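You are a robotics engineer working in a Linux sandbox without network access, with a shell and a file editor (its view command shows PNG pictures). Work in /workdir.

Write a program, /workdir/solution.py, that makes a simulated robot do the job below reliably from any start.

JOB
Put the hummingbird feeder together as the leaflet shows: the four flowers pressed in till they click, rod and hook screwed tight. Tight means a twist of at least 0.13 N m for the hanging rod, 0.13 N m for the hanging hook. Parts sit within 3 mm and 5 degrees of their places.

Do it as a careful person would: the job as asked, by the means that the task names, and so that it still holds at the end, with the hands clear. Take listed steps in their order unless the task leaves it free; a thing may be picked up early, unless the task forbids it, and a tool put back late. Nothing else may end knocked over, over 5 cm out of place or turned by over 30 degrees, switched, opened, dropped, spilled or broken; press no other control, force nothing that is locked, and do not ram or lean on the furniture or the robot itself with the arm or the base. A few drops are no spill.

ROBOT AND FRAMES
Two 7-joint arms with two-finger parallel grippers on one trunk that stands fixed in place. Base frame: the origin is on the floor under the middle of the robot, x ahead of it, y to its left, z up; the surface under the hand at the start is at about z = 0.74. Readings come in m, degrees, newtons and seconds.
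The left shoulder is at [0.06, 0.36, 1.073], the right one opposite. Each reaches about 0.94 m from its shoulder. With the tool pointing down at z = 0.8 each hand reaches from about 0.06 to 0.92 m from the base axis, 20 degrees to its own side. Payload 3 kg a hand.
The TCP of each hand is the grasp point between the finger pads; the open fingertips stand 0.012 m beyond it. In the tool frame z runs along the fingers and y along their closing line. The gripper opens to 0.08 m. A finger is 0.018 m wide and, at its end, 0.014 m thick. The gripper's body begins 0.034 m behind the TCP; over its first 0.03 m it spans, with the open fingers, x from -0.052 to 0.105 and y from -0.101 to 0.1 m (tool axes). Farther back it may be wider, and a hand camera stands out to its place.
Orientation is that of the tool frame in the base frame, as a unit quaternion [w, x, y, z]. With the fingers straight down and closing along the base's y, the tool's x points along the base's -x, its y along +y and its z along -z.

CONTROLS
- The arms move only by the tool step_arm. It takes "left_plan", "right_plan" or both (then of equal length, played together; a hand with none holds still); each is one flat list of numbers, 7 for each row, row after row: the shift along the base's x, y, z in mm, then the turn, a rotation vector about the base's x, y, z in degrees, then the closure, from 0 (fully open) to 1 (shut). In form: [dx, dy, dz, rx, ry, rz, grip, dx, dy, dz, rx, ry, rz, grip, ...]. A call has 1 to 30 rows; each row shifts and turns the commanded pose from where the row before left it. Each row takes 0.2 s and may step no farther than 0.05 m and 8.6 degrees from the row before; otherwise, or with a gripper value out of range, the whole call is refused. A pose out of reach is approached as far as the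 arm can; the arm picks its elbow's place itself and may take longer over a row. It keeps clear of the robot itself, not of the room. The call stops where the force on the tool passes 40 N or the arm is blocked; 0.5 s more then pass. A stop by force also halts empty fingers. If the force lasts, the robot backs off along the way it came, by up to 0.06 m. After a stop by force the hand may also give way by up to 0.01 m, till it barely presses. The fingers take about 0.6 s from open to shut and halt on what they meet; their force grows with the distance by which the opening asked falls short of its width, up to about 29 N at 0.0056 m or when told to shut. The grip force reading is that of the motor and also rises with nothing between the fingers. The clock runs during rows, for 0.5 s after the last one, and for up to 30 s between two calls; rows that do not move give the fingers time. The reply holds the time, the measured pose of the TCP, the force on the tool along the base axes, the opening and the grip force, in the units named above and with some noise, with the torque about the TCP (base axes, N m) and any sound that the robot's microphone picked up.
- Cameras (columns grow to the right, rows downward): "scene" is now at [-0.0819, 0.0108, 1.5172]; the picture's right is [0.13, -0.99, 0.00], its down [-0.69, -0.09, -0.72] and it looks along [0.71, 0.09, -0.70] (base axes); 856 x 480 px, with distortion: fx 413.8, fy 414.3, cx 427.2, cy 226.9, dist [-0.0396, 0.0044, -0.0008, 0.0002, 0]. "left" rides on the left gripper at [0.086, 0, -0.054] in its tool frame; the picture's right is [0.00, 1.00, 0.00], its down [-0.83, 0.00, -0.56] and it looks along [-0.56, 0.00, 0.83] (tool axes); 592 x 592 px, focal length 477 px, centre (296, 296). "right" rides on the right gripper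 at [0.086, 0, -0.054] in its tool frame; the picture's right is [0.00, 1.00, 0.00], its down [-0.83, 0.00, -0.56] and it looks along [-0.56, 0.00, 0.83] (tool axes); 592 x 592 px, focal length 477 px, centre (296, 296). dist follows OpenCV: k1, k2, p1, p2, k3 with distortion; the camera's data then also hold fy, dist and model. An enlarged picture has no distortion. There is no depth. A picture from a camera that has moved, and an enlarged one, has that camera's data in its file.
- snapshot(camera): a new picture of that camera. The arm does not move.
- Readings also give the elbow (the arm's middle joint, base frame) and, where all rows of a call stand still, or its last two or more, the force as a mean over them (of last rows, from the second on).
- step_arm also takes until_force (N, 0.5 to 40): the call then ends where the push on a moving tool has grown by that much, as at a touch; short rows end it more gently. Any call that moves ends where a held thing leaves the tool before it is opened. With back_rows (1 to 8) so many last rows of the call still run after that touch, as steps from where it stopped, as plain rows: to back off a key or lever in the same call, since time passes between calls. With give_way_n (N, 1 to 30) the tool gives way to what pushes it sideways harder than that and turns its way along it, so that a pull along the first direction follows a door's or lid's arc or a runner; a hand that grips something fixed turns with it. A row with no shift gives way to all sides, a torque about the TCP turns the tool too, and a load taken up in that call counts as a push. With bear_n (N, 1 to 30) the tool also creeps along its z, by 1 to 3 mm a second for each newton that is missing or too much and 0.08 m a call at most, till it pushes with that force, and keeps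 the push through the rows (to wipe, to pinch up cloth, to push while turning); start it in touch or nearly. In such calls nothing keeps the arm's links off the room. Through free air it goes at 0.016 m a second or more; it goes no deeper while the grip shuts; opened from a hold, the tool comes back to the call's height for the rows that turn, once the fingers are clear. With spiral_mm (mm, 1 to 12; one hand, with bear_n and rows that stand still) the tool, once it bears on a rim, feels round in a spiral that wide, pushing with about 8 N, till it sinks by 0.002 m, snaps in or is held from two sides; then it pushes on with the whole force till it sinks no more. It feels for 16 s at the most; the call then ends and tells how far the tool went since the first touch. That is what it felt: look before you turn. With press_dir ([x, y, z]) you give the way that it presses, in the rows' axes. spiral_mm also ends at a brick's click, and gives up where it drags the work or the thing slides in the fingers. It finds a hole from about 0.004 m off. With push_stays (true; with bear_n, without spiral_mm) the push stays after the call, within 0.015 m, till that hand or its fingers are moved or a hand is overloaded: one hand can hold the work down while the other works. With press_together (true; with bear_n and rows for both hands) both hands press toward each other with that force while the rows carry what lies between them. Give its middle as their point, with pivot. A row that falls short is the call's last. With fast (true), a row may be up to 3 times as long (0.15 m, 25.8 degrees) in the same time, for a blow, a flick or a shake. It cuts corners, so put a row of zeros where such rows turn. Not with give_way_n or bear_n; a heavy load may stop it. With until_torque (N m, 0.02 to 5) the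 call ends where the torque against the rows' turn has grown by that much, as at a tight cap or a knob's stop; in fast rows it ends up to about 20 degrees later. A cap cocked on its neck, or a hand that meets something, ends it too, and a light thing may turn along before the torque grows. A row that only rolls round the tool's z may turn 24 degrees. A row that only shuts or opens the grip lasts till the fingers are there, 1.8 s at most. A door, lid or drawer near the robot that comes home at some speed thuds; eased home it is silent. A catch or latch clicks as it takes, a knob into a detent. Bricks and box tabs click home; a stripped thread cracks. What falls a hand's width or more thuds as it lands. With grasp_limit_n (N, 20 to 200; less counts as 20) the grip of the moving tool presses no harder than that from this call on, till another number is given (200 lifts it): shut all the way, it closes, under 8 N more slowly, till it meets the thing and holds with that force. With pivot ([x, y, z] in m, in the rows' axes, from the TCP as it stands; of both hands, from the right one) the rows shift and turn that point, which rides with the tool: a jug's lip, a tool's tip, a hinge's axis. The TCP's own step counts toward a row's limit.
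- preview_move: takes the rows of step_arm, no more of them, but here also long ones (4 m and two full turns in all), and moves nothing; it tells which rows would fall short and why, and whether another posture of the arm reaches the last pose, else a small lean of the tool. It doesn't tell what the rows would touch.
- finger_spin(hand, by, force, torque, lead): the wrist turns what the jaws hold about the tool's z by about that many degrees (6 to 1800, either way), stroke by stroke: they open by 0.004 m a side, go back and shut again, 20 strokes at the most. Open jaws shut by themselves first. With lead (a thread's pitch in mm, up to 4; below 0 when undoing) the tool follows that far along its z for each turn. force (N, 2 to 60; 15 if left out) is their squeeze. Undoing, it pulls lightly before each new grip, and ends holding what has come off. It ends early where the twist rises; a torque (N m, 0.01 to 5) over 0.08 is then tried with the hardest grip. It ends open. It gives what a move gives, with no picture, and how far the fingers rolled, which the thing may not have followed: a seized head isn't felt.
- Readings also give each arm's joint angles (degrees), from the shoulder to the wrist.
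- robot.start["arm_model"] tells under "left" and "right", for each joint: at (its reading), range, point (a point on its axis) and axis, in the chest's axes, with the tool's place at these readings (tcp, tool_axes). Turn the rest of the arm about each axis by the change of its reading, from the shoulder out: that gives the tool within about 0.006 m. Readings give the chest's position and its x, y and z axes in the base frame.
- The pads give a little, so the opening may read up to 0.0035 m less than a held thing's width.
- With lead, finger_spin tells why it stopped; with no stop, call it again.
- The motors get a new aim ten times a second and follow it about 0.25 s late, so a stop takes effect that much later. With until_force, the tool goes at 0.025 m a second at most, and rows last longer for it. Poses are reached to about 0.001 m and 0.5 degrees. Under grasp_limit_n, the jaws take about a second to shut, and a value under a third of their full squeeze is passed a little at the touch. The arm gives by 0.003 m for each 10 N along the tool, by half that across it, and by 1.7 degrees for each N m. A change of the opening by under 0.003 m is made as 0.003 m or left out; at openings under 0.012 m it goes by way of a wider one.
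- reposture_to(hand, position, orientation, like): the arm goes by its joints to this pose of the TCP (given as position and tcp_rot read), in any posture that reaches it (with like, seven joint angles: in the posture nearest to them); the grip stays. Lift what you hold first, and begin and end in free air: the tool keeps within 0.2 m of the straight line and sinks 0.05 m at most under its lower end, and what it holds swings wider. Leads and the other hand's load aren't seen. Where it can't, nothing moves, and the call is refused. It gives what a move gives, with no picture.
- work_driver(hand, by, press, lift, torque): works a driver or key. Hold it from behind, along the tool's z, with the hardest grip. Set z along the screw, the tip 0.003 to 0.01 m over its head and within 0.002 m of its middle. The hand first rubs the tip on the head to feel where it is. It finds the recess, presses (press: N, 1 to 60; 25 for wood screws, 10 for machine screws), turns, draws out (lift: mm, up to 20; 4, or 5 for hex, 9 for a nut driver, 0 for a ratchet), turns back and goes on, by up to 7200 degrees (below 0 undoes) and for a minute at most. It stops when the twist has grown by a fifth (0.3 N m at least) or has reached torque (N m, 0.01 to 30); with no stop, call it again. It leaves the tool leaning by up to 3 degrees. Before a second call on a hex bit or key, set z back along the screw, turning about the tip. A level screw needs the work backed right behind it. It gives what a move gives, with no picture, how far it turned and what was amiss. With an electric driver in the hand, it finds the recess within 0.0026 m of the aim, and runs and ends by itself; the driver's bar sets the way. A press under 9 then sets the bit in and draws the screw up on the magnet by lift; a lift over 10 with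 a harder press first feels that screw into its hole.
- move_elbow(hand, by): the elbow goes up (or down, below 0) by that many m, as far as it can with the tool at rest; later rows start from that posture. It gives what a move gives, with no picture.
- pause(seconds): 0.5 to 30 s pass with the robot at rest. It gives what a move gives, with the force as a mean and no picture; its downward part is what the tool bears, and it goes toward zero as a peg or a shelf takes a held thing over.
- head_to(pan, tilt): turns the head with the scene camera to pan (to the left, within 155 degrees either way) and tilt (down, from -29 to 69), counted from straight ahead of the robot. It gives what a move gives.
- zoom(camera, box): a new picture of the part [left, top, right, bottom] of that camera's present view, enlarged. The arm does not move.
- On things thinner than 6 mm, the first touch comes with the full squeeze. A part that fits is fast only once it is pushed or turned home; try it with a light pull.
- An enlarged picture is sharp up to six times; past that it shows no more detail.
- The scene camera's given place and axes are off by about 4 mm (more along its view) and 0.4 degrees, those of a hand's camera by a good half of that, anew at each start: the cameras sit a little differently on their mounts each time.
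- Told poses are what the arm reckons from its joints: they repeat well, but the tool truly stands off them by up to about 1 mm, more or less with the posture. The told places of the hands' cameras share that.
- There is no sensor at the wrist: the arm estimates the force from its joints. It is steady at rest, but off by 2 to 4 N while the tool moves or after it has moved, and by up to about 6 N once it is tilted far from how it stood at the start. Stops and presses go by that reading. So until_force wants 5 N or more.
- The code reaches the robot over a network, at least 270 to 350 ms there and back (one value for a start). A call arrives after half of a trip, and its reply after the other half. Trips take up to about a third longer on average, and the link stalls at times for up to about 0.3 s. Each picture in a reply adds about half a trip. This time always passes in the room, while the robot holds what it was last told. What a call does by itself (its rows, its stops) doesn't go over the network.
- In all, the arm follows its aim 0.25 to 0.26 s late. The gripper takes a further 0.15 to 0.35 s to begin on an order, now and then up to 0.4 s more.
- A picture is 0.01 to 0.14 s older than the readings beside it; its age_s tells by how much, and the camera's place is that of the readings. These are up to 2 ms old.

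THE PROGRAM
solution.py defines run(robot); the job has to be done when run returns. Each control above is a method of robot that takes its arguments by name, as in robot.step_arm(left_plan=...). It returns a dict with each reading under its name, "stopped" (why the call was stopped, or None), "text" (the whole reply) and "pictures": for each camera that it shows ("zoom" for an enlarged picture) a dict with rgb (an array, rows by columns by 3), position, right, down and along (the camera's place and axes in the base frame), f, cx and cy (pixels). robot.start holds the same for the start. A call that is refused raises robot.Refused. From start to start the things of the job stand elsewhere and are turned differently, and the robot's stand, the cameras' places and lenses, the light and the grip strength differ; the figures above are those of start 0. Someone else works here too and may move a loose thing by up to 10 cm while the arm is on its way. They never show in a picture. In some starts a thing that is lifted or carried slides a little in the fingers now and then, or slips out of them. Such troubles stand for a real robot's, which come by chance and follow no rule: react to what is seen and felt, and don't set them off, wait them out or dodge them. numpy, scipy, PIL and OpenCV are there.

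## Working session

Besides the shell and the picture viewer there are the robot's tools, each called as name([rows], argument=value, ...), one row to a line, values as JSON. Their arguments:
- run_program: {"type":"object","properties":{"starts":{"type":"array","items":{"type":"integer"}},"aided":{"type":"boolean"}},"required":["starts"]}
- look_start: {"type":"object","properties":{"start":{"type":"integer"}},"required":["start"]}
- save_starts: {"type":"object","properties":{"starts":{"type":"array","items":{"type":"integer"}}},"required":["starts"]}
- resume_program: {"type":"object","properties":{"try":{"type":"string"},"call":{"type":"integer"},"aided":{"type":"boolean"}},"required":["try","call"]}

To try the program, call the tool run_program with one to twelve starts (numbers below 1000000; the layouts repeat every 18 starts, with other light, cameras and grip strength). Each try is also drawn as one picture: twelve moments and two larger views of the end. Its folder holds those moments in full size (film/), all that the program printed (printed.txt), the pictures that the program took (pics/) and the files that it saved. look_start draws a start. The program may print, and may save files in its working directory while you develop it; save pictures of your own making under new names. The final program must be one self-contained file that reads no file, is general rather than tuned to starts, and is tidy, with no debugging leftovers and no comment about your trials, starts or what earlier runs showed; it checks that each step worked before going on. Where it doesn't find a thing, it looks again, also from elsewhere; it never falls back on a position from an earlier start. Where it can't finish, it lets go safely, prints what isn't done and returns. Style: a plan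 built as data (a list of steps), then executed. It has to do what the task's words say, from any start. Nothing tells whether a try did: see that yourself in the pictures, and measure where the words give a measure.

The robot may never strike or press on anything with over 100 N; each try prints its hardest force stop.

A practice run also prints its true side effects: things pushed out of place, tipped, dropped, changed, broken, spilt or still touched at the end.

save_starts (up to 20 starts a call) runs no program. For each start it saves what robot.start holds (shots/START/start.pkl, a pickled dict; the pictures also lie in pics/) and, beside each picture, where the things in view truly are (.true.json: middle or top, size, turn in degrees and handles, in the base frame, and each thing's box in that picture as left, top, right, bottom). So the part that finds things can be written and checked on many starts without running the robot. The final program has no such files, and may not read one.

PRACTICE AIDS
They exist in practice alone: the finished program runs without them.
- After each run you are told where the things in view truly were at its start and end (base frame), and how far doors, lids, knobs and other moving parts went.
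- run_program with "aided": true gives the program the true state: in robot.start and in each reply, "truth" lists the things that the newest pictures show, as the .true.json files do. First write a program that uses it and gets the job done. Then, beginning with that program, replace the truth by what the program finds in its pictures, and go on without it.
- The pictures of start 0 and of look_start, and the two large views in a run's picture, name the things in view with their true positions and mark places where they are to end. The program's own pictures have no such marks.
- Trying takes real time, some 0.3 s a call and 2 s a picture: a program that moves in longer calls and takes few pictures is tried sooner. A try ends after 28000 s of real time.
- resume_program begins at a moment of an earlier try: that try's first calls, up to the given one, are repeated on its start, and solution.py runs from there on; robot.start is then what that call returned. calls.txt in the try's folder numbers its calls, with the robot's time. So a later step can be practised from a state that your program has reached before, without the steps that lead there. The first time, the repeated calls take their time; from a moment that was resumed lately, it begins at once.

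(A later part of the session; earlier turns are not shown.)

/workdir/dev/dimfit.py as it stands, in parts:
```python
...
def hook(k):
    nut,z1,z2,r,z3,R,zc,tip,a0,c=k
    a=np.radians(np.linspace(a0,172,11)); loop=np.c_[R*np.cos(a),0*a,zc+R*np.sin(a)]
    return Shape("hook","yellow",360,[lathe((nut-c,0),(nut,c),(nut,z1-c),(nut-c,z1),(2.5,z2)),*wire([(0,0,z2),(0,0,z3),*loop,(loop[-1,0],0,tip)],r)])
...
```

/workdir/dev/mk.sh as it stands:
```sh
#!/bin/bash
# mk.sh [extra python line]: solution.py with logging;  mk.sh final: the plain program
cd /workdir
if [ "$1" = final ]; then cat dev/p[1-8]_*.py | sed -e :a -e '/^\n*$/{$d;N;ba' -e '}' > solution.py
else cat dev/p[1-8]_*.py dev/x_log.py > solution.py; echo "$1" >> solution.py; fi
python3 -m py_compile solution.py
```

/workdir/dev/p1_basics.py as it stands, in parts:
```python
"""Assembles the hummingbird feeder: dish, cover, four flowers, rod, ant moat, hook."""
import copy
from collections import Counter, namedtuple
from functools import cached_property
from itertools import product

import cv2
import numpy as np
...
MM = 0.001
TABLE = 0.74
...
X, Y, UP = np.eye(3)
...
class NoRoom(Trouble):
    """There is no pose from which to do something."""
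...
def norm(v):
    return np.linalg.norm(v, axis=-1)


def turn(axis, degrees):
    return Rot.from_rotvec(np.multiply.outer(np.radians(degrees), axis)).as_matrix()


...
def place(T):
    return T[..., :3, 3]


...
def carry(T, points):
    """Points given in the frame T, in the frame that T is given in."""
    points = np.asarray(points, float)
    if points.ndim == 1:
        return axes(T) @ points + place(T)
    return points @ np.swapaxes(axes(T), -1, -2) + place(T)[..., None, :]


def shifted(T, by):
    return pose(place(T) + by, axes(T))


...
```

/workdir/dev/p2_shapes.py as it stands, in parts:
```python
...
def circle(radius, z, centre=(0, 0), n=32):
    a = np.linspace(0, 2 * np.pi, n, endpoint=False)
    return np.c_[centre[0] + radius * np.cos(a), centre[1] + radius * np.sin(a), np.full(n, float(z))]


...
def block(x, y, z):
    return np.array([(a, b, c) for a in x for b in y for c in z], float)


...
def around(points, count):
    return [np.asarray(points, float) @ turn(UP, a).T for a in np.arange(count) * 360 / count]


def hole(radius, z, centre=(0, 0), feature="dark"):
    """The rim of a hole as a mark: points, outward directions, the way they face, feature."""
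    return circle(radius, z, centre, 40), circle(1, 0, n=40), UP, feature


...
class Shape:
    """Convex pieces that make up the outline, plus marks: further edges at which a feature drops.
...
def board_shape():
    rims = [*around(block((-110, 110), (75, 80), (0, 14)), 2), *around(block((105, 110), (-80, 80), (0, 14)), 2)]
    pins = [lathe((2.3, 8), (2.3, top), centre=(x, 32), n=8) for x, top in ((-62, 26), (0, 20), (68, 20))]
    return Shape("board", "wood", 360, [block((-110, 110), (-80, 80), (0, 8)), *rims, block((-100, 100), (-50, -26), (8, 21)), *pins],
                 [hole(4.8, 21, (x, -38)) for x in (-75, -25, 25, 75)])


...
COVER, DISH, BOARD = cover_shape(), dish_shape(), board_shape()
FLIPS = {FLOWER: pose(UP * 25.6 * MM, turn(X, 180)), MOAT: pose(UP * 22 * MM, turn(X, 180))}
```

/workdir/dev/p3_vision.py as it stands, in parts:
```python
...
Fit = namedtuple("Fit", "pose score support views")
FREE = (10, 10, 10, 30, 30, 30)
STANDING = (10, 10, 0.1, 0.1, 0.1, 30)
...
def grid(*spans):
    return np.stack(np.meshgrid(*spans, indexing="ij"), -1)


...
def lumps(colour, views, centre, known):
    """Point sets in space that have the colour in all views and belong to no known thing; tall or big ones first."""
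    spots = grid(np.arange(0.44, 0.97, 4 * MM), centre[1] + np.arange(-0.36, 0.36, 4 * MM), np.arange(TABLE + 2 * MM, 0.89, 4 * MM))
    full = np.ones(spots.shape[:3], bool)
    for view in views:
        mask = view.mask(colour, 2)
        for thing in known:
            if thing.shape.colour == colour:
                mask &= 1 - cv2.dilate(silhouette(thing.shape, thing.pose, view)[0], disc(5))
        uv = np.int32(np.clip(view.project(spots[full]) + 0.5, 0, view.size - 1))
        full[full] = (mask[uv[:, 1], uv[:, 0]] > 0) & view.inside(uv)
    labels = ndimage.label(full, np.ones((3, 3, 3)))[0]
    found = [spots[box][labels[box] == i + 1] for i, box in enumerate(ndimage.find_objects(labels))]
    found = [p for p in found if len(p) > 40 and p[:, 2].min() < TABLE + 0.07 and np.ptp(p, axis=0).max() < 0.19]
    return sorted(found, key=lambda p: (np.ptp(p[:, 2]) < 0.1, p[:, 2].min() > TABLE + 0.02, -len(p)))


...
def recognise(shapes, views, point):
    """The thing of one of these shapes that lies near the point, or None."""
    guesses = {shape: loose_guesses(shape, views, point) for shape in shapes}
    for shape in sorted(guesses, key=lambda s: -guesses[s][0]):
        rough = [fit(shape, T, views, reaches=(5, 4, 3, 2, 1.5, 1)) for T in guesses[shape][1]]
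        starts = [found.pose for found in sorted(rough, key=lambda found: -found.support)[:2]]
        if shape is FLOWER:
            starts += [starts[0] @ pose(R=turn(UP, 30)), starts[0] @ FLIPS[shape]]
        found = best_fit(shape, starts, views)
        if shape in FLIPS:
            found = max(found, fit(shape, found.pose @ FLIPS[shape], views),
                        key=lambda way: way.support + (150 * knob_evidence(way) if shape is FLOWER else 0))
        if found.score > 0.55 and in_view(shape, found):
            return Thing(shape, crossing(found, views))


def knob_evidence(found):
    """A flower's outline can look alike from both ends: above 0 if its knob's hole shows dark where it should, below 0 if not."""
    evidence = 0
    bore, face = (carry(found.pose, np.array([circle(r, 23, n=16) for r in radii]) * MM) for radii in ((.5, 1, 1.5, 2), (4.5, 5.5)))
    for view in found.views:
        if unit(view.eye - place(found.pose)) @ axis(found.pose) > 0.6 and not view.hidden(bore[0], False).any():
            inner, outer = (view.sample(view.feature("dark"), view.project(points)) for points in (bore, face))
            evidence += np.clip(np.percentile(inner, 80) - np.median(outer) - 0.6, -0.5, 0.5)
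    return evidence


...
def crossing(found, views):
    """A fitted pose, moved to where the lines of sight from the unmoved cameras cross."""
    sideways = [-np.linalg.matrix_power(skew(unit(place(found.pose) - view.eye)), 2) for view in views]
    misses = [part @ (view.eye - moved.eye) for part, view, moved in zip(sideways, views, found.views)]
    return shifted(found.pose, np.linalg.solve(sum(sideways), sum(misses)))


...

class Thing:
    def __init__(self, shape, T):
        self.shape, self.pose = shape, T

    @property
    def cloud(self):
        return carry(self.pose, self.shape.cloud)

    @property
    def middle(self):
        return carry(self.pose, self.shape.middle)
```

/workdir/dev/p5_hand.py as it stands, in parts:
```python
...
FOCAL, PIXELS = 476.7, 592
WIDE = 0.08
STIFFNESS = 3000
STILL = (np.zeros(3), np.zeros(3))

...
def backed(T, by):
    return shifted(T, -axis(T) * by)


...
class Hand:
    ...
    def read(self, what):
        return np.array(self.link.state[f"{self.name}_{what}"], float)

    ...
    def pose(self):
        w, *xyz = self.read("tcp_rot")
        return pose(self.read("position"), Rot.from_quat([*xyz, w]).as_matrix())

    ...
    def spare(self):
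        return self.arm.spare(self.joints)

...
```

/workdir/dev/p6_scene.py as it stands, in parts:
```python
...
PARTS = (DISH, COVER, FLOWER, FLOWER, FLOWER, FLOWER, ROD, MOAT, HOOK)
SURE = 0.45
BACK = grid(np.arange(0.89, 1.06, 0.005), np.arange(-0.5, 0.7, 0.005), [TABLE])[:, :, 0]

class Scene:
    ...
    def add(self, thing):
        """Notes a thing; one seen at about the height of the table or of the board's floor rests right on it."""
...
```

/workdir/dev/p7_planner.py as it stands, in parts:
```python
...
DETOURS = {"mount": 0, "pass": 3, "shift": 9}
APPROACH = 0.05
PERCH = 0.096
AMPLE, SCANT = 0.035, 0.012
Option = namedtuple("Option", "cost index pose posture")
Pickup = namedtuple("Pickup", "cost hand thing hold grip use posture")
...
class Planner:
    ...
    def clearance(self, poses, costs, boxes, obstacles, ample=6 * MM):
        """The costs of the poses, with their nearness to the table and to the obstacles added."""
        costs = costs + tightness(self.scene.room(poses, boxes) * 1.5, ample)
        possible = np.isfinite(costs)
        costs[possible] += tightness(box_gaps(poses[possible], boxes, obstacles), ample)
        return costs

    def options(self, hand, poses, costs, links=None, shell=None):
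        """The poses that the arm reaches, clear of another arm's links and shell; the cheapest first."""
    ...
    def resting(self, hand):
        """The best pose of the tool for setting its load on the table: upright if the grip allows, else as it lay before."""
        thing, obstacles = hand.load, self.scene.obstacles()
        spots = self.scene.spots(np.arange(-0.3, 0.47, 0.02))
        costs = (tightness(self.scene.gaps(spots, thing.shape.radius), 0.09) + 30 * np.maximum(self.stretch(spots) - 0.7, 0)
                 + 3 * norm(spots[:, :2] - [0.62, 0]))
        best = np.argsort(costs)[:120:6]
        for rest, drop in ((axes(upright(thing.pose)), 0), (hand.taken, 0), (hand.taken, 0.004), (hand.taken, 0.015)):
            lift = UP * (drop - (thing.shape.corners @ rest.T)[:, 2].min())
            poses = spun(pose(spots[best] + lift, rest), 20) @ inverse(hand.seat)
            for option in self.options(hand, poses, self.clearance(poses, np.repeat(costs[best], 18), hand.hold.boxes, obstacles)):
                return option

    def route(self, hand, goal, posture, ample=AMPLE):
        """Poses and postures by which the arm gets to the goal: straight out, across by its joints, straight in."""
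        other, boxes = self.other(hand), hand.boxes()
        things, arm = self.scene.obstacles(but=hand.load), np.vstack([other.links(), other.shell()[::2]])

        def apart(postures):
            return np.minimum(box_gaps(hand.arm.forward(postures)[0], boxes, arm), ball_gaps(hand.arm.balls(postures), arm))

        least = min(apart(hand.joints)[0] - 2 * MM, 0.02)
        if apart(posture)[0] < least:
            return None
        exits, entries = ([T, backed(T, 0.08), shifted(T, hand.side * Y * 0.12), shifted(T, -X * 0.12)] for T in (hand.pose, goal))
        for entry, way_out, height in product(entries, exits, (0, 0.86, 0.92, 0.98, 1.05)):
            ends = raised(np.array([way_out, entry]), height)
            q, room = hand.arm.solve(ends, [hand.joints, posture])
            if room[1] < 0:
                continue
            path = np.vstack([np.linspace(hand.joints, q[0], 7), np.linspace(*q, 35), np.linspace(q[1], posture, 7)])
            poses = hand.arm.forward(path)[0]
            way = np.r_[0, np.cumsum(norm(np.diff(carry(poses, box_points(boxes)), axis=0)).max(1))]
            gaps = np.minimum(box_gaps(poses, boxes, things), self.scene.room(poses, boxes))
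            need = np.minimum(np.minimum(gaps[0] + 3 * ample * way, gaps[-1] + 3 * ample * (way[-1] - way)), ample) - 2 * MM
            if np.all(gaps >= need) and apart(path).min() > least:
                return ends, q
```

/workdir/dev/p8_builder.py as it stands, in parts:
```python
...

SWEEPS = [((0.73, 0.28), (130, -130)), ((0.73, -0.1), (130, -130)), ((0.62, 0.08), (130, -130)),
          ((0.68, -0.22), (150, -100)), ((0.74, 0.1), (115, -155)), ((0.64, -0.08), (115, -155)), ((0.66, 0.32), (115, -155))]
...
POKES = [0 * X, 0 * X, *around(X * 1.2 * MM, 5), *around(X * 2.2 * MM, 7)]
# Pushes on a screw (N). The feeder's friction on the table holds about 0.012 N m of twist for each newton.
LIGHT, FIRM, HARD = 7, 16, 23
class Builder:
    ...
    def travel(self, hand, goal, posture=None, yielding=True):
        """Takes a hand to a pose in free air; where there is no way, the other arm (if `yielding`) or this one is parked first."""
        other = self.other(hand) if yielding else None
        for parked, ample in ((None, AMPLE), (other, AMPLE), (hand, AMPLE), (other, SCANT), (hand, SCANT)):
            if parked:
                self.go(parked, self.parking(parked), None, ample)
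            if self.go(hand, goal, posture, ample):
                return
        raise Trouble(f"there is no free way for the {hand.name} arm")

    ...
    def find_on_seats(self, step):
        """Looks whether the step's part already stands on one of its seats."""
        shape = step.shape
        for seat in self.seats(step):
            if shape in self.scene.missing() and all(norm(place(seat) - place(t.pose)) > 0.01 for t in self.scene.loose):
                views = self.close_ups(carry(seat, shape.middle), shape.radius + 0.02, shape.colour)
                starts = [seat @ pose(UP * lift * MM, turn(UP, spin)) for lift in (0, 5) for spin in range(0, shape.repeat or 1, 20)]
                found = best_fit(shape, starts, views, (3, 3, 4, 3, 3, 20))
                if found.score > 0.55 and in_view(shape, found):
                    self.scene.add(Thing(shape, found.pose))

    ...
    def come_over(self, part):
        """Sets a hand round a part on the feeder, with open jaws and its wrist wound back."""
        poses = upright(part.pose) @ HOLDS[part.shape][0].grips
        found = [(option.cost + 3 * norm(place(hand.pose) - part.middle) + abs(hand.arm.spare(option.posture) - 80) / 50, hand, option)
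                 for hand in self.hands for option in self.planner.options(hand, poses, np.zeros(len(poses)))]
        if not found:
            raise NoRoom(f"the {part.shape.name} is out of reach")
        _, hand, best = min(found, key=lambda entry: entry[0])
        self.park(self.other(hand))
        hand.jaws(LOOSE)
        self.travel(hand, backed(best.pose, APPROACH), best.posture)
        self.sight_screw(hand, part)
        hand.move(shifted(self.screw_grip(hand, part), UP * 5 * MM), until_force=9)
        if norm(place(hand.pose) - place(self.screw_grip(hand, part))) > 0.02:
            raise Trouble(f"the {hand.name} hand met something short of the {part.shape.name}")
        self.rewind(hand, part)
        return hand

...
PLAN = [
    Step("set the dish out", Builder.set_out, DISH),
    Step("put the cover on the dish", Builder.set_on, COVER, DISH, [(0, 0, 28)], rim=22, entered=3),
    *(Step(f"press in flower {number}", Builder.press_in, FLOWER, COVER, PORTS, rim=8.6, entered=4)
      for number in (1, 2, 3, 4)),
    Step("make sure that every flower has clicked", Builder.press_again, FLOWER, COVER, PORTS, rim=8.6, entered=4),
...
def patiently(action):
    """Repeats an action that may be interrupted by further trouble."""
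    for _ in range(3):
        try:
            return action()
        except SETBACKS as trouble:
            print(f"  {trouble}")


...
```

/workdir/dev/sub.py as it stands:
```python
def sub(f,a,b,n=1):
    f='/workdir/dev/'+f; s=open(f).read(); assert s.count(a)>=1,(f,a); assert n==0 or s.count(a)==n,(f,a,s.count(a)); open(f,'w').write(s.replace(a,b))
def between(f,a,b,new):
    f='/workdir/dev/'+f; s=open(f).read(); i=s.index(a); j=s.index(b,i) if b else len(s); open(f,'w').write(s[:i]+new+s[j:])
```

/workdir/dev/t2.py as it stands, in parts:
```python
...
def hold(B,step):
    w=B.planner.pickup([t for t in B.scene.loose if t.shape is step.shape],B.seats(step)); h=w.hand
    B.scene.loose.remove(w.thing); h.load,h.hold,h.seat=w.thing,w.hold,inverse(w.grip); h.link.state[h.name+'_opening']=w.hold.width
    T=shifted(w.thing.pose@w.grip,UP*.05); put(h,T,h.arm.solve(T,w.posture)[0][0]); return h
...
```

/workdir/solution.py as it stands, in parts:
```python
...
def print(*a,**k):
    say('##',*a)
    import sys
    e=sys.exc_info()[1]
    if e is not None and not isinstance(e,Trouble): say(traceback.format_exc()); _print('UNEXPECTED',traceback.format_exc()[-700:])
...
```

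```bash
cd /workdir; cp -r dev/bak5 /tmp/bak5 2>/dev/null; mkdir -p dev/bak6; cp dev/p*.py dev/bak6/; python3 - <<'E'
exec(open('dev/sub.py').read())
sub('p1_basics.py','"""Assembles the hummingbird feeder: dish, cover, four flowers, rod, ant moat, hook."""\n',
'''"""Assembles the hummingbird feeder: dish, cover, four flowers, rod, ant moat, hook.

The parts are found by fitting models of their shapes to the pictures of the two hand cameras. One hand carries a part
while the other watches it onto its seat. PLAN, at the end of this file, lists the steps. Every step checks its result;
after any trouble the hands are freed, the table is looked over anew and the step is tried again.
"""
''')
sub('p2_shapes.py','FLIPS = {','# The poses, in their own frames, in which parts turned end over end have about the same outline.\nFLIPS = {')
sub('p3_vision.py','FREE = (10,','# Doubts about a pose (three shifts in mm, three turns in degrees), and how far edges are sought, round by round (mm).\nFREE = (10,')
sub('p3_vision.py','class Thing:\n','class Thing:\n    """A shape at a pose."""\n\n')
sub('p5_hand.py','''WIDE = 0.08
STIFFNESS = 3000
''','''WIDE = 0.08
STIFFNESS = 3000  # of the arm along the tool, N/m
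''')
sub('p6_scene.py','SURE = 0.45\n','SURE = 0.45  # the least score of a fit that is trusted\n')
sub('p6_scene.py','BACK = grid(','# Spots on the far part of the table, where the leaflet and other things stand.\nBACK = grid(')
sub('p7_planner.py','''APPROACH = 0.05
PERCH = 0.096
AMPLE, SCANT = 0.035, 0.012
''','''APPROACH = 0.05  # the straight last stretch to a grip
PERCH = 0.096  # the feeder's radius
AMPLE, SCANT = 0.035, 0.012  # room round a travelling hand
''')
between('p8_builder.py','SWEEPS = [','# Pushes on a screw','''# Centres that are overlooked, each with the azimuths from which the two hands look at it.
SWEEPS = [((0.73, 0.28), (130, -130)), ((0.73, -0.1), (130, -130)), ((0.62, 0.08), (130, -130)), ((0.68, -0.22), (150, -100)),
          ((0.74, 0.1), (115, -155)), ((0.64, -0.08), (115, -155)), ((0.66, 0.32), (115, -155))]
HELD = (2, 2, 2, 10, 10, 10)  # the doubt about a part in the fingers
HOVER = 0.014  # the height over its seat's rim at which a part is lined up
LOOSE = 0.045  # the opening that is clear of a screw
PITCH = 0.001  # a screw sinks by at least this much with each turn
GENTLE = 0.002  # the longest row of a slow push
HOME = 2.2  # a part is home if it is seen no higher over its seat, mm
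# Offsets by which a part is aimed beside its seat, one after the other, till it goes in.
POKES = [0 * X, 0 * X, *around(X * 1.2 * MM, 5), *around(X * 2.2 * MM, 7)]
''')
E
sed -n 1,22p dev/p8_builder.py; dev/mk.sh final; awk 'length>130{print FILENAME": "FNR": "length}' dev/p*.py; python3 -m pyflakes solution.py 2>&1 | head; python3 - <<'E'
import ast,re,collections
s=open('/workdir/solution.py').read(); t=ast.parse(s)
names=set()
for n in ast.walk(t):
    if isinstance(n,(ast.FunctionDef,ast.ClassDef)): names.add(n.name)
    if isinstance(n,ast.Name) and isinstance(n.ctx,ast.Store): names.add(n.id)
    if isinstance(n,ast.Attribute) and isinstance(n.ctx,ast.Store): names.add(n.attr)
    if isinstance(n,ast.alias): names.add(n.asname or n.name)
    if isinstance(n,ast.arg): names.add(n.arg)
loads=collections.Counter()
for n in ast.walk(t):
    if isinstance(n,ast.Name) and isinstance(n.ctx,ast.Load): loads[n.id]+=1
    if isinstance(n,ast.Attribute) and isinstance(n.ctx,ast.Load): loads[n.attr]+=1
print([n for n in names if not loads[n]])
E
grep -h -o "heard: [a-z ,]*" runs/04[3-5]_start*/log.txt | sort | uniq -c
```

```text
# ---------------------------------------------------------------- doing the work

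# Centres that are overlooked, each with the azimuths from which the two hands look at it.
SWEEPS = [((0.73, 0.28), (130, -130)), ((0.73, -0.1), (130, -130)), ((0.62, 0.08), (130, -130)), ((0.68, -0.22), (150, -100)),
          ((0.74, 0.1), (115, -155)), ((0.64, -0.08), (115, -155)), ((0.66, 0.32), (115, -155))]
HELD = (2, 2, 2, 10, 10, 10)  # the doubt about a part in the fingers
HOVER = 0.014  # the height over its seat's rim at which a part is lined up
LOOSE = 0.045  # the opening that is clear of a screw
PITCH = 0.001  # a screw sinks by at least this much with each turn
GENTLE = 0.002  # the longest row of a slow push
HOME = 2.2  # a part is home if it is seen no higher over its seat, mm
# Offsets by which a part is aimed beside its seat, one after the other, till it goes in.
POKES = [0 * X, 0 * X, *around(X * 1.2 * MM, 5), *around(X * 2.2 * MM, 7)]
# Pushes on a screw (N). The feeder's friction on the table holds about 0.012 N m of twist for each newton.
LIGHT, FIRM, HARD = 7, 16, 23


class Builder:
    """The skills of the two hands."""

    def __init__(self, robot):
        self.link = Link(robot)
dev/p2_shapes.py: 118: 134
dev/p3_vision.py: 270: 132
dev/p3_vision.py: 345: 132
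dev/p7_planner.py: 216: 131
dev/p7_planner.py: 230: 131
dev/p8_builder.py: 53: 131
dev/p8_builder.py: 129: 133
dev/p8_builder.py: 486: 135
python3.13: No module named pyflakes
['_', 'run', '__init__']
     92 heard: snap 
      2 heard: thud 
```

```bash
cd /workdir; python3 - <<'E'
exec(open('dev/sub.py').read())
sub('p2_shapes.py','''    return Shape("board", "wood", 360, [block((-110, 110), (-80, 80), (0, 8)), *rims, block((-100, 100), (-50, -26), (8, 21)), *pins],
                 [hole(''','''    floor, rack = block((-110, 110), (-80, 80), (0, 8)), block((-100, 100), (-50, -26), (8, 21))
    return Shape("board", "wood", 360, [floor, *rims, rack, *pins], [hole(''')
sub('p3_vision.py','''    spots = grid(np.arange(0.44, 0.97, 4 * MM), centre[1] + np.arange(-0.36, 0.36, 4 * MM), np.arange(TABLE + 2 * MM, 0.89, 4 * MM))
''','''    step = 4 * MM
    spots = grid(np.arange(0.44, 0.97, step), centre[1] + np.arange(-0.36, 0.36, step), np.arange(TABLE + 2 * MM, 0.89, step))
''')
sub('p3_vision.py','''    bore, face = (carry(found.pose, np.array([circle(r, 23, n=16) for r in radii]) * MM) for radii in ((.5, 1, 1.5, 2), (4.5, 5.5)))
''','''    bore, face = (carry(found.pose, np.array([circle(r, 23, n=16) for r in radii]) * MM)
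                  for radii in ((.5, 1, 1.5, 2), (4.5, 5.5)))
''')
sub('p7_planner.py','''            for option in self.options(hand, poses, self.clearance(poses, np.repeat(costs[best], 18), hand.hold.boxes, obstacles)):
                return option
''','''            options = self.options(hand, poses, self.clearance(poses, np.repeat(costs[best], 18), hand.hold.boxes, obstacles))
            if options:
                return options[0]
        return None
''')
sub('p7_planner.py','''        exits, entries = ([T, backed(T, 0.08), shifted(T, hand.side * Y * 0.12), shifted(T, -X * 0.12)] for T in (hand.pose, goal))
''','''        exits, entries = ([T, backed(T, 0.08), shifted(T, hand.side * Y * 0.12), shifted(T, -X * 0.12)]
                          for T in (hand.pose, goal))
''')
sub('p7_planner.py','''                return ends, q
''','''                return ends, q
        return None
''')
sub('p8_builder.py','"""Takes a hand to a pose in free air; where there is no way, the other arm (if `yielding`) or this one is parked first."""','"""Takes a hand to a pose in free air; if there is no way, parks the other arm (if `yielding`) or this one first."""')
sub('p8_builder.py','''                starts = [seat @ pose(UP * lift * MM, turn(UP, spin)) for lift in (0, 5) for spin in range(0, shape.repeat or 1, 20)]
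''','''                starts = [seat @ pose(UP * lift * MM, turn(UP, spin))
                          for lift in (0, 5) for spin in range(0, shape.repeat or 1, 20)]
''')
sub('p8_builder.py','''        found = [(option.cost + 3 * norm(place(hand.pose) - part.middle) + abs(hand.arm.spare(option.posture) - 80) / 50, hand, option)
                 for hand in self.hands for option in self.planner.options(hand, poses, np.zeros(len(poses)))]
        if not found:
            raise NoRoom(f"the {part.shape.name} is out of reach")
        _, hand, best = min(found, key=lambda entry: entry[0])
''','''        found = [(hand, option) for hand in self.hands for option in self.planner.options(hand, poses, np.zeros(len(poses)))]
        if not found:
            raise NoRoom(f"the {part.shape.name} is out of reach")
        costs = [option.cost + 3 * norm(place(hand.pose) - part.middle) + abs(hand.arm.spare(option.posture) - 80) / 50
                 for hand, option in found]
        hand, best = found[np.argmin(costs)]
''')
sub('p3_vision.py','''            return Thing(shape, crossing(found, views))
''','''            return Thing(shape, crossing(found, views))
    return None
''')
sub('p8_builder.py','''            print(f"  {trouble}")
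''','''            print(f"  {trouble}")
''')
E
awk 'length>130{print FILENAME": "FNR": "length}' dev/p*.py; dev/mk.sh "LIMIT=2500"
```

```text
(no output)
```

run_program(starts=[72,73,74,75,76,77,78,79,80,81,82,83])

```text
start 72: the program ran to its end; ended at 944 s after 554 calls; force stops 0; side effects: none; picture: runs/050_start72/film.png
truly, at the start (base frame, m): nectar dish middle [0.768, 0.102, 0.772], turned -135.0 degrees; feeder cover middle [0.633, 0.36, 0.752], turned -82.0 degrees; ant moat middle [0.858, -0.124, 0.752], turned -72.0 degrees; feeder flower middle [0.641, -0.103, 0.751], turned -128.0 degrees; feeder flower middle [0.718, -0.304, 0.753], turned 149.0 degrees; feeder flower middle [0.639, -0.201, 0.751], turned -6.0 degrees; feeder flower middle [0.81, -0.309, 0.751], turned 44.0 degrees; hanging rod middle [0.767, -0.135, 0.812], turned -90.0 degrees; hanging hook middle [0.727, -0.056, 0.758], turned 161.0 degrees; feeder parts board middle [0.735, -0.135, 0.753], turned -90.0 degrees
truly, at the end (base frame, m): feeder cover middle [0.573, 0.13, 0.78], turned -92.0 degrees; ant moat middle [0.573, 0.129, 0.898], turned 6.0 degrees; feeder flower middle [0.625, 0.128, 0.781], turned -147.0 degrees; feeder flower middle [0.572, 0.078, 0.781], turned 147.0 degrees; feeder flower middle [0.575, 0.182, 0.781], turned 73.0 degrees; feeder flower middle [0.521, 0.132, 0.781], turned 58.0 degrees; hanging rod middle [0.574, 0.13, 0.856], turned -109.0 degrees; hanging hook middle [0.574, 0.13, 0.941], turned 135.0 degrees

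start 73: the program ran to its end; ended at 910 s after 512 calls; force stops 0; side effects: none; picture: runs/050_start73/film.png
truly, at the start (base frame, m): nectar dish middle [0.787, 0.116, 0.772], turned -88.0 degrees; feeder cover middle [0.655, 0.334, 0.752], turned -101.0 degrees; ant moat middle [0.767, -0.073, 0.76], turned -90.0 degrees; feeder flower middle [0.678, 0.029, 0.753], turned 14.0 degrees; feeder flower middle [0.638, -0.12, 0.751], turned 171.0 degrees; feeder flower middle [0.827, -0.26, 0.751], turned 171.0 degrees; feeder flower middle [0.641, -0.163, 0.751], turned -82.0 degrees; hanging rod middle [0.767, -0.135, 0.812], turned -90.0 degrees; hanging hook middle [0.671, -0.219, 0.778], turned -43.0 degrees; feeder parts board middle [0.735, -0.135, 0.753], turned -90.0 degrees
truly, at the end (base frame, m): nectar dish middle [0.577, 0.156, 0.772], turned -163.0 degrees; feeder cover middle [0.577, 0.156, 0.78], turned -112.0 degrees; ant moat middle [0.576, 0.156, 0.898], turned 35.0 degrees; feeder flower middle [0.597, 0.204, 0.781], turned 83.0 degrees; feeder flower middle [0.625, 0.136, 0.781], turned -37.0 degrees; feeder flower middle [0.529, 0.176, 0.781], turned -142.0 degrees; feeder flower middle [0.557, 0.108, 0.781], turned 7.0 degrees; hanging rod middle [0.577, 0.156, 0.856], turned -108.0 degrees; hanging hook middle [0.577, 0.156, 0.941], turned 128.0 degrees

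start 74: the program ran to its end; ended at 986 s after 559 calls; force stops 0; side effects: none; picture: runs/050_start74/film.png
truly, at the start (base frame, m): nectar dish middle [0.807, 0.232, 0.772], turned 80.0 degrees; feeder cover middle [0.793, 0.449, 0.752], turned 78.0 degrees; ant moat middle [0.872, 0.087, 0.752], turned 145.0 degrees; feeder flower middle [0.801, -0.114, 0.751], turned 43.0 degrees; feeder flower middle [0.64, 0.077, 0.751], turned -128.0 degrees; feeder flower middle [0.638, -0.008, 0.751], turned -108.0 degrees; feeder flower middle [0.67, -0.069, 0.76], turned 83.0 degrees; hanging rod middle [0.767, 0.015, 0.812], turned -90.0 degrees; hanging hook middle [0.732, 0.025, 0.756], turned 149.0 degrees; feeder parts board middle [0.735, 0.015, 0.753], turned -90.0 degrees
truly, at the end (base frame, m): feeder cover middle [0.565, 0.205, 0.78], turned -86.0 degrees; ant moat middle [0.565, 0.204, 0.898], turned 156.0 degrees; feeder flower middle [0.569, 0.153, 0.781], turned 140.0 degrees; feeder flower middle [0.617, 0.209, 0.781], turned -176.0 degrees; feeder flower middle [0.513, 0.201, 0.781], turned -161.0 degrees; feeder flower middle [0.561, 0.256, 0.781], turned -116.0 degrees; hanging rod middle [0.565, 0.205, 0.857], turned 59.0 degrees; hanging hook middle [0.565, 0.205, 0.941], turned -105.0 degrees

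start 75: the program ran to its end; ended at 933 s after 530 calls; force stops 0; side effects: none; picture: runs/050_start75/film.png
truly, at the start (base frame, m): nectar dish middle [0.739, 0.157, 0.772], turned 0.0 degrees; feeder cover middle [0.762, 0.367, 0.752], turned 84.0 degrees; ant moat middle [0.766, -0.029, 0.76], turned -91.0 degrees; feeder flower middle [0.723, -0.085, 0.759], turned 91.0 degrees; feeder flower middle [0.636, 0.002, 0.751], turned -67.0 degrees; feeder flower middle [0.778, 0.083, 0.751], turned -108.0 degrees; feeder flower middle [0.635, -0.177, 0.751], turned -99.0 degrees; hanging rod middle [0.766, -0.091, 0.812], turned -91.0 degrees; hanging hook middle [0.763, -0.183, 0.756], turned -94.0 degrees; feeder parts board middle [0.734, -0.091, 0.753], turned -91.0 degrees
truly, at the end (base frame, m): feeder cover middle [0.57, 0.197, 0.78], turned 125.0 degrees; ant moat middle [0.57, 0.197, 0.898], turned 25.0 degrees; feeder flower middle [0.528, 0.167, 0.781], turned 96.0 degrees; feeder flower middle [0.613, 0.227, 0.781], turned 15.0 degrees; feeder flower middle [0.6, 0.154, 0.781], turned 141.0 degrees; feeder flower middle [0.54, 0.239, 0.781], turned 36.0 degrees; hanging rod middle [0.57, 0.197, 0.856], turned 105.0 degrees; hanging hook middle [0.57, 0.197, 0.941], turned 145.0 degrees

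start 76: the program ran to its end; ended at 640 s after 446 calls; force stops 0; side effects: none; picture: runs/050_start76/film.png
truly, at the start (base frame, m): nectar dish middle [0.76, 0.075, 0.772], turned 5.0 degrees; feeder cover middle [0.664, 0.35, 0.752], turned -50.0 degrees; ant moat middle [0.858, -0.061, 0.752], turned -67.0 degrees; feeder flower middle [0.642, -0.017, 0.751], turned 129.0 degrees; feeder flower middle [0.727, -0.061, 0.759], turned -154.0 degrees; feeder flower middle [0.637, -0.108, 0.751], turned 112.0 degrees; feeder flower middle [0.672, -0.186, 0.759], turned -118.0 degrees; hanging rod middle [0.767, -0.135, 0.812], turned -90.0 degrees; hanging hook middle [0.776, -0.23, 0.759], turned -78.0 degrees; feeder parts board middle [0.735, -0.135, 0.753], turned -90.0 degrees
truly, at the end (base frame, m): nectar dish middle [0.554, 0.12, 0.772], turned -125.0 degrees; feeder cover middle [0.554, 0.12, 0.78], turned -106.0 degrees; ant moat middle [0.858, -0.061, 0.752], turned -67.0 degrees; feeder flower middle [0.539, 0.07, 0.781], turned -94.0 degrees; feeder flower middle [0.504, 0.134, 0.781], turned 178.0 degrees; feeder flower middle [0.604, 0.105, 0.781], turned 43.0 degrees; feeder flower middle [0.569, 0.169, 0.781], turned 149.0 degrees; hanging rod middle [0.782, -0.061, 0.758], turned 164.0 degrees; hanging hook middle [0.775, -0.229, 0.758], turned -78.0 degrees
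[ 174  291.6] screw the rod on: the rod slipped out of the right hand
[ 198  313.1] screw the rod on: no rod is in sight and within reach
[ 239  367.7] screw the rod on: no rod is in sight and within reach
[ 268  413.4] screw the rod on: no rod is in sight and within reach
[ 363  511.9] screw the rod on: no rod is in sight and within reach
[ 398  554.9] screw the rod on: no rod is in sight and within reach
[ 444  633.3] screw the rod on: the rod slipped out of the right hand
[ 444  633.3] Not done: screw the rod on; slip the ant moat onto the rod; screw the hook on

start 77: the program ran to its end; ended at 928 s after 527 calls; force stops 0; side effects: none; picture: runs/050_start77/film.png
truly, at the start (base frame, m): nectar dish middle [0.776, 0.177, 0.772], turned 31.0 degrees; feeder cover middle [0.616, 0.441, 0.752], turned 23.0 degrees; ant moat middle [0.848, -0.019, 0.752], turned -139.0 degrees; feeder flower middle [0.714, -0.214, 0.751], turned 79.0 degrees; feeder flower middle [0.787, -0.248, 0.751], turned 44.0 degrees; feeder flower middle [0.724, -0.158, 0.759], turned -109.0 degrees; feeder flower middle [0.64, -0.043, 0.751], turned 50.0 degrees; hanging rod middle [0.767, -0.085, 0.812], turned -90.0 degrees; hanging hook middle [0.767, -0.127, 0.756], turned -147.0 degrees; feeder parts board middle [0.735, -0.085, 0.753], turned -90.0 degrees
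truly, at the end (base frame, m): feeder cover middle [0.571, 0.179, 0.78], turned -79.0 degrees; ant moat middle [0.571, 0.179, 0.898], turned -115.0 degrees; feeder flower middle [0.52, 0.169, 0.781], turned 28.0 degrees; feeder flower middle [0.622, 0.189, 0.781], turned -1.0 degrees; feeder flower middle [0.581, 0.128, 0.781], turned 147.0 degrees; feeder flower middle [0.561, 0.23, 0.781], turned 115.0 degrees; hanging rod middle [0.571, 0.179, 0.857], turned -83.0 degrees; hanging hook middle [0.571, 0.179, 0.941], turned -112.0 degrees

start 78: the program ran to its end; ended at 1062 s after 556 calls; force stops 0; side effects: none; picture: runs/050_start78/film.png
truly, at the start (base frame, m): nectar dish middle [0.774, 0.117, 0.772], turned 2.0 degrees; feeder cover middle [0.672, 0.372, 0.752], turned 92.0 degrees; ant moat middle [0.767, -0.073, 0.76], turned -90.0 degrees; feeder flower middle [0.671, -0.141, 0.759], turned -175.0 degrees; feeder flower middle [0.793, 0.022, 0.751], turned 173.0 degrees; feeder flower middle [0.816, -0.303, 0.753], turned 139.0 degrees; feeder flower middle [0.649, -0.016, 0.751], turned 65.0 degrees; hanging rod middle [0.767, -0.135, 0.812], turned -90.0 degrees; hanging hook middle [0.736, -0.211, 0.756], turned -30.0 degrees; feeder parts board middle [0.735, -0.135, 0.753], turned -90.0 degrees
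truly, at the end (base frame, m): feeder cover middle [0.58, 0.151, 0.78], turned 108.0 degrees; ant moat middle [0.581, 0.152, 0.898], turned 32.0 degrees; feeder flower middle [0.629, 0.167, 0.781], turned 34.0 degrees; feeder flower middle [0.596, 0.102, 0.781], turned -163.0 degrees; feeder flower middle [0.564, 0.201, 0.781], turned -117.0 degrees; feeder flower middle [0.53, 0.136, 0.781], turned 108.0 degrees; hanging rod middle [0.58, 0.151, 0.856], turned -89.0 degrees; hanging hook middle [0.58, 0.151, 0.941], turned -41.0 degrees

start 79: the program ran to its end; ended at 943 s after 518 calls; force stops 0; side effects: none; picture: runs/050_start79/film.png
truly, at the start (base frame, m): nectar dish middle [0.778, 0.176, 0.772], turned -106.0 degrees; feeder cover middle [0.647, 0.431, 0.752], turned 160.0 degrees; ant moat middle [0.861, -0.125, 0.752], turned -158.0 degrees; feeder flower middle [0.763, 0.042, 0.751], turned -81.0 degrees; feeder flower middle [0.64, -0.04, 0.751], turned -123.0 degrees; feeder flower middle [0.835, -0.194, 0.751], turned -91.0 degrees; feeder flower middle [0.732, -0.21, 0.751], turned 61.0 degrees; hanging rod middle [0.767, -0.085, 0.812], turned -90.0 degrees; hanging hook middle [0.64, -0.173, 0.754], turned 114.0 degrees; feeder parts board middle [0.735, -0.085, 0.753], turned -90.0 degrees
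truly, at the end (base frame, m): nectar dish middle [0.568, 0.195, 0.772], turned -34.0 degrees; feeder cover middle [0.568, 0.195, 0.78], turned 71.0 degrees; ant moat middle [0.568, 0.195, 0.898], turned 0.0 degrees; feeder flower middle [0.585, 0.244, 0.781], turned -126.0 degrees; feeder flower middle [0.618, 0.178, 0.781], turned 161.0 degrees; feeder flower middle [0.519, 0.212, 0.781], turned -154.0 degrees; feeder flower middle [0.552, 0.146, 0.781], turned 41.0 degrees; hanging rod middle [0.568, 0.195, 0.856], turned -147.0 degrees; hanging hook middle [0.568, 0.195, 0.941], turned -134.0 degrees

start 80: the program ran to its end; ended at 960 s after 556 calls; force stops 0; side effects: none; picture: runs/050_start80/film.png
truly, at the start (base frame, m): nectar dish middle [0.759, 0.155, 0.772], turned -72.0 degrees; feeder cover middle [0.725, 0.36, 0.752], turned -90.0 degrees; ant moat middle [0.767, -0.023, 0.76], turned -90.0 degrees; feeder flower middle [0.582, -0.015, 0.753], turned 120.0 degrees; feeder flower middle [0.758, -0.174, 0.759], turned -117.0 degrees; feeder flower middle [0.635, -0.121, 0.751], turned 44.0 degrees; feeder flower middle [0.722, 0.001, 0.759], turned -12.0 degrees; hanging rod middle [0.767, -0.085, 0.812], turned -90.0 degrees; hanging hook middle [0.832, -0.13, 0.748], turned -176.0 degrees; feeder parts board middle [0.735, -0.085, 0.753], turned -90.0 degrees
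truly, at the end (base frame, m): feeder cover middle [0.566, 0.195, 0.78], turned -104.0 degrees; ant moat middle [0.566, 0.195, 0.898], turned 38.0 degrees; feeder flower middle [0.515, 0.207, 0.781], turned 120.0 degrees; feeder flower middle [0.553, 0.144, 0.781], turned -74.0 degrees; feeder flower middle [0.616, 0.182, 0.781], turned 167.0 degrees; feeder flower middle [0.578, 0.245, 0.781], turned 166.0 degrees; hanging rod middle [0.566, 0.195, 0.856], turned 98.0 degrees; hanging hook middle [0.566, 0.195, 0.941], turned -50.0 degrees

start 81: the program ran to its end; ended at 1028 s after 606 calls; force stops 0; side effects: none; picture: runs/050_start81/film.png
truly, at the start (base frame, m): nectar dish middle [0.813, 0.115, 0.772], turned -20.0 degrees; feeder cover middle [0.672, 0.374, 0.752], turned 79.0 degrees; ant moat middle [0.856, -0.13, 0.752], turned -7.0 degrees; feeder flower middle [0.673, -0.26, 0.751], turned 156.0 degrees; feeder flower middle [0.605, -0.132, 0.751], turned 52.0 degrees; feeder flower middle [0.786, -0.21, 0.759], turned -17.0 degrees; feeder flower middle [0.638, -0.035, 0.751], turned -38.0 degrees; hanging rod middle [0.767, -0.135, 0.812], turned -90.0 degrees; hanging hook middle [0.807, -0.263, 0.748], turned 78.0 degrees; feeder parts board middle [0.735, -0.135, 0.753], turned -90.0 degrees
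truly, at the end (base frame, m): feeder cover middle [0.566, 0.164, 0.78], turned 71.0 degrees; ant moat middle [0.566, 0.164, 0.898], turned 98.0 degrees; feeder flower middle [0.583, 0.213, 0.781], turned -5.0 degrees; feeder flower middle [0.549, 0.115, 0.781], turned 162.0 degrees; feeder flower middle [0.517, 0.181, 0.781], turned 26.0 degrees; feeder flower middle [0.615, 0.147, 0.781], turned -49.0 degrees; hanging rod middle [0.566, 0.164, 0.856], turned -115.0 degrees; hanging hook middle [0.566, 0.164, 0.941], turned -59.0 degrees
[  34   43.5] set the dish out: the dish slipped out of the left hand
[ 420  706.7] screw the hook on: the hook slipped out of the left hand

start 82: the program ran to its end; ended at 1086 s after 650 calls; force stops 0; side effects: none; picture: runs/050_start82/film.png
truly, at the start (base frame, m): nectar dish middle [0.796, 0.116, 0.772], turned -179.0 degrees; feeder cover middle [0.654, 0.348, 0.752], turned 19.0 degrees; ant moat middle [0.869, -0.105, 0.752], turned 119.0 degrees; feeder flower middle [0.647, 0.042, 0.751], turned -97.0 degrees; feeder flower middle [0.657, -0.011, 0.765], turned 175.0 degrees; feeder flower middle [0.789, -0.164, 0.759], turned 44.0 degrees; feeder flower middle [0.681, -0.21, 0.751], turned 50.0 degrees; hanging rod middle [0.767, -0.085, 0.812], turned -90.0 degrees; hanging hook middle [0.639, -0.078, 0.75], turned 178.0 degrees; feeder parts board middle [0.735, -0.085, 0.753], turned -90.0 degrees
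truly, at the end (base frame, m): feeder cover middle [0.578, 0.165, 0.78], turned 3.0 degrees; ant moat middle [0.577, 0.165, 0.898], turned -149.0 degrees; feeder flower middle [0.629, 0.168, 0.781], turned -73.0 degrees; feeder flower middle [0.58, 0.113, 0.781], turned -116.0 degrees; feeder flower middle [0.575, 0.217, 0.781], turned -132.0 degrees; feeder flower middle [0.526, 0.163, 0.781], turned 152.0 degrees; hanging rod middle [0.578, 0.165, 0.856], turned 104.0 degrees; hanging hook middle [0.578, 0.165, 0.941], turned 122.0 degrees
[  48   63.6] put the cover on the dish: the cover is not where it should be
[ 397  650.3] screw the hook on: the left hand shut to 17.6 mm on the hook
[ 443  735.5] screw the hook on: the hook slipped out of the left hand
[ 468  775.2] screw the hook on: the hook slipped out of the right hand

start 83: the program ran to its end; ended at 1120 s after 655 calls; force stops 0; side effects: none; picture: runs/050_start83/film.png
truly, at the start (base frame, m): nectar dish middle [0.766, 0.155, 0.772], turned -93.0 degrees; feeder cover middle [0.64, 0.352, 0.752], turned -87.0 degrees; ant moat middle [0.85, -0.014, 0.752], turned -136.0 degrees; feeder flower middle [0.667, -0.11, 0.759], turned 178.0 degrees; feeder flower middle [0.637, -0.163, 0.751], turned -38.0 degrees; feeder flower middle [0.863, -0.144, 0.751], turned 176.0 degrees; feeder flower middle [0.703, -0.234, 0.751], turned -105.0 degrees; hanging rod middle [0.767, -0.085, 0.812], turned -90.0 degrees; hanging hook middle [0.824, -0.2, 0.754], turned -121.0 degrees; feeder parts board middle [0.735, -0.085, 0.753], turned -90.0 degrees
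truly, at the end (base frame, m): feeder cover middle [0.565, 0.064, 0.78], turned -76.0 degrees; ant moat middle [0.565, 0.064, 0.898], turned -67.0 degrees; feeder flower middle [0.578, 0.014, 0.781], turned 56.0 degrees; feeder flower middle [0.616, 0.077, 0.781], turned 134.0 degrees; feeder flower middle [0.553, 0.115, 0.781], turned -150.0 degrees; feeder flower middle [0.515, 0.051, 0.781], turned 149.0 degrees; hanging rod middle [0.565, 0.064, 0.856], turned 93.0 degrees; hanging hook middle [0.565, 0.064, 0.941], turned -49.0 degrees
[  80  129.6] press in flower 1: the flower slipped out of the right hand
[ 222  371.2] press in flower 4: no flower is in sight and within reach
[ 243  392.3] press in flower 4: no flower is in sight and within reach
```

```bash
cd /workdir; grep -c snap runs/050_start*/log.txt | tr '\n' ' '; sed -n '/===== 7/,$p' runs/050_start76/log.txt | grep -v "travel\|overlook\|find_feeder\|add board\|add moat\|add hook" | cut -c1-210
```

```text
runs/050_start72/log.txt:4 runs/050_start73/log.txt:4 runs/050_start74/log.txt:4 runs/050_start75/log.txt:4 runs/050_start76/log.txt:4 runs/050_start77/log.txt:4 runs/050_start78/log.txt:4 runs/050_start79/log.txt:4 runs/050_start80/log.txt:4 runs/050_start81/log.txt:4 runs/050_start82/log.txt:4 runs/050_start83/log.txt:4 [ 161  268.9] ===== 7 screw the rod on
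[ 161  268.9]  pickup  -> right mount hold0 cost 1.4 [766.1, -134.7, 748.0] t0.1 h1
[ 166  277.3]  sight right rod v1s5 0.86 moved(tool) [-0.9, -0.2, 2.4] 0.1deg [765.4, -134.5, 745.6] t0.2 h1
[ 170  284.4]  take rod -> 20.4
[ 172  287.0]  sight right rod v1s1 0.94 moved(tool) [0.5, -0.0, -1.6] 0.5deg [765.3, -134.6, 797.2] t0.4 h-2
[ 174  291.6]     ~ step_arm right {} stopped in row 3 (right hand): the held thing left the tool F [-0.4, -0.9, -1.2] at [765.0, -135.0, 920.2]
[ 174  291.6] ## screw the rod on: the rod slipped out of the right hand
[ 174  291.6] recover 
[ 174  291.6] survey 
[ 196  313.1]  add rod -> [763.8, -122.5, 759.0] t90.4 h167
[ 198  313.1]  pickup  -> None
[ 198  313.1] ## screw the rod on: no rod is in sight and within reach
[ 198  313.1] recover 
[ 198  313.1] make_room 
[ 205  332.8]  take cover -> 29.6
[ 208  338.7] survey 
[ 229  355.8]  add rod -> [763.7, -121.5, 758.8] t90.1 h164
[ 239  367.7]  pickup  -> None
[ 239  367.7] ## screw the rod on: no rod is in sight and within reach
[ 239  367.7] recover 
[ 239  367.7] make_room 
[ 246  384.8]  take cover -> 29.6
[ 249  391.5] survey 
[ 260  399.2]  add rod -> [762.9, -122.6, 761.0] t90.5 h167
[ 268  413.4]  pickup  -> None
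[ 268  413.4] ## screw the rod on: no rod is in sight and within reach
[ 268  413.4] recover 
[ 268  413.4] make_room 
[ 275  431.2]  take cover -> 29.6
[ 278  437.3] survey 
[ 363  511.9]  pickup  -> None
[ 363  511.9] ## screw the rod on: no rod is in sight and within reach
[ 363  511.9] recover 
[ 363  511.9] make_room 
[ 370  530.5]  take cover -> 29.6
[ 373  536.3] survey 
[ 394  554.9]  add rod -> [763.3, -122.8, 759.8] t90.9 h-20
[ 398  554.9]  pickup  -> None
[ 398  554.9] ## screw the rod on: no rod is in sight and within reach
[ 398  554.9] recover 
[ 398  554.9] make_room 
[ 405  578.0]  take cover -> 29.6
[ 408  584.3] survey 
[ 419  592.2]  add rod -> [762.7, -121.9, 761.3] t90.4 h-46
[ 437  617.1]  pickup  -> right shift hold3 cost 15.4 [762.7, -121.9, 761.3] t90.4 h-46
[ 440  626.1]  sight right rod v1s5 0.88 moved(tool) [-0.4, -0.5, 1.8] 0.4deg [763.4, -121.7, 759.9] t90.7 h-60
[ 443  631.8]  take rod -> 19.6
[ 444  633.3]    ~ step_arm right {} stopped in row 5 (right hand): the held thing left the tool F [-0.1, 0.1, 0.0] at [787.6, -40.2, 796.4]
[ 444  633.3] ## screw the rod on: the rod slipped out of the right hand
[ 444  633.3] recover 
[ 444  633.3] ## Not done: screw the rod on; slip the ant moat onto the rod; screw the hook on
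[ 444  633.3] park left
[ 445  635.8] park right
```

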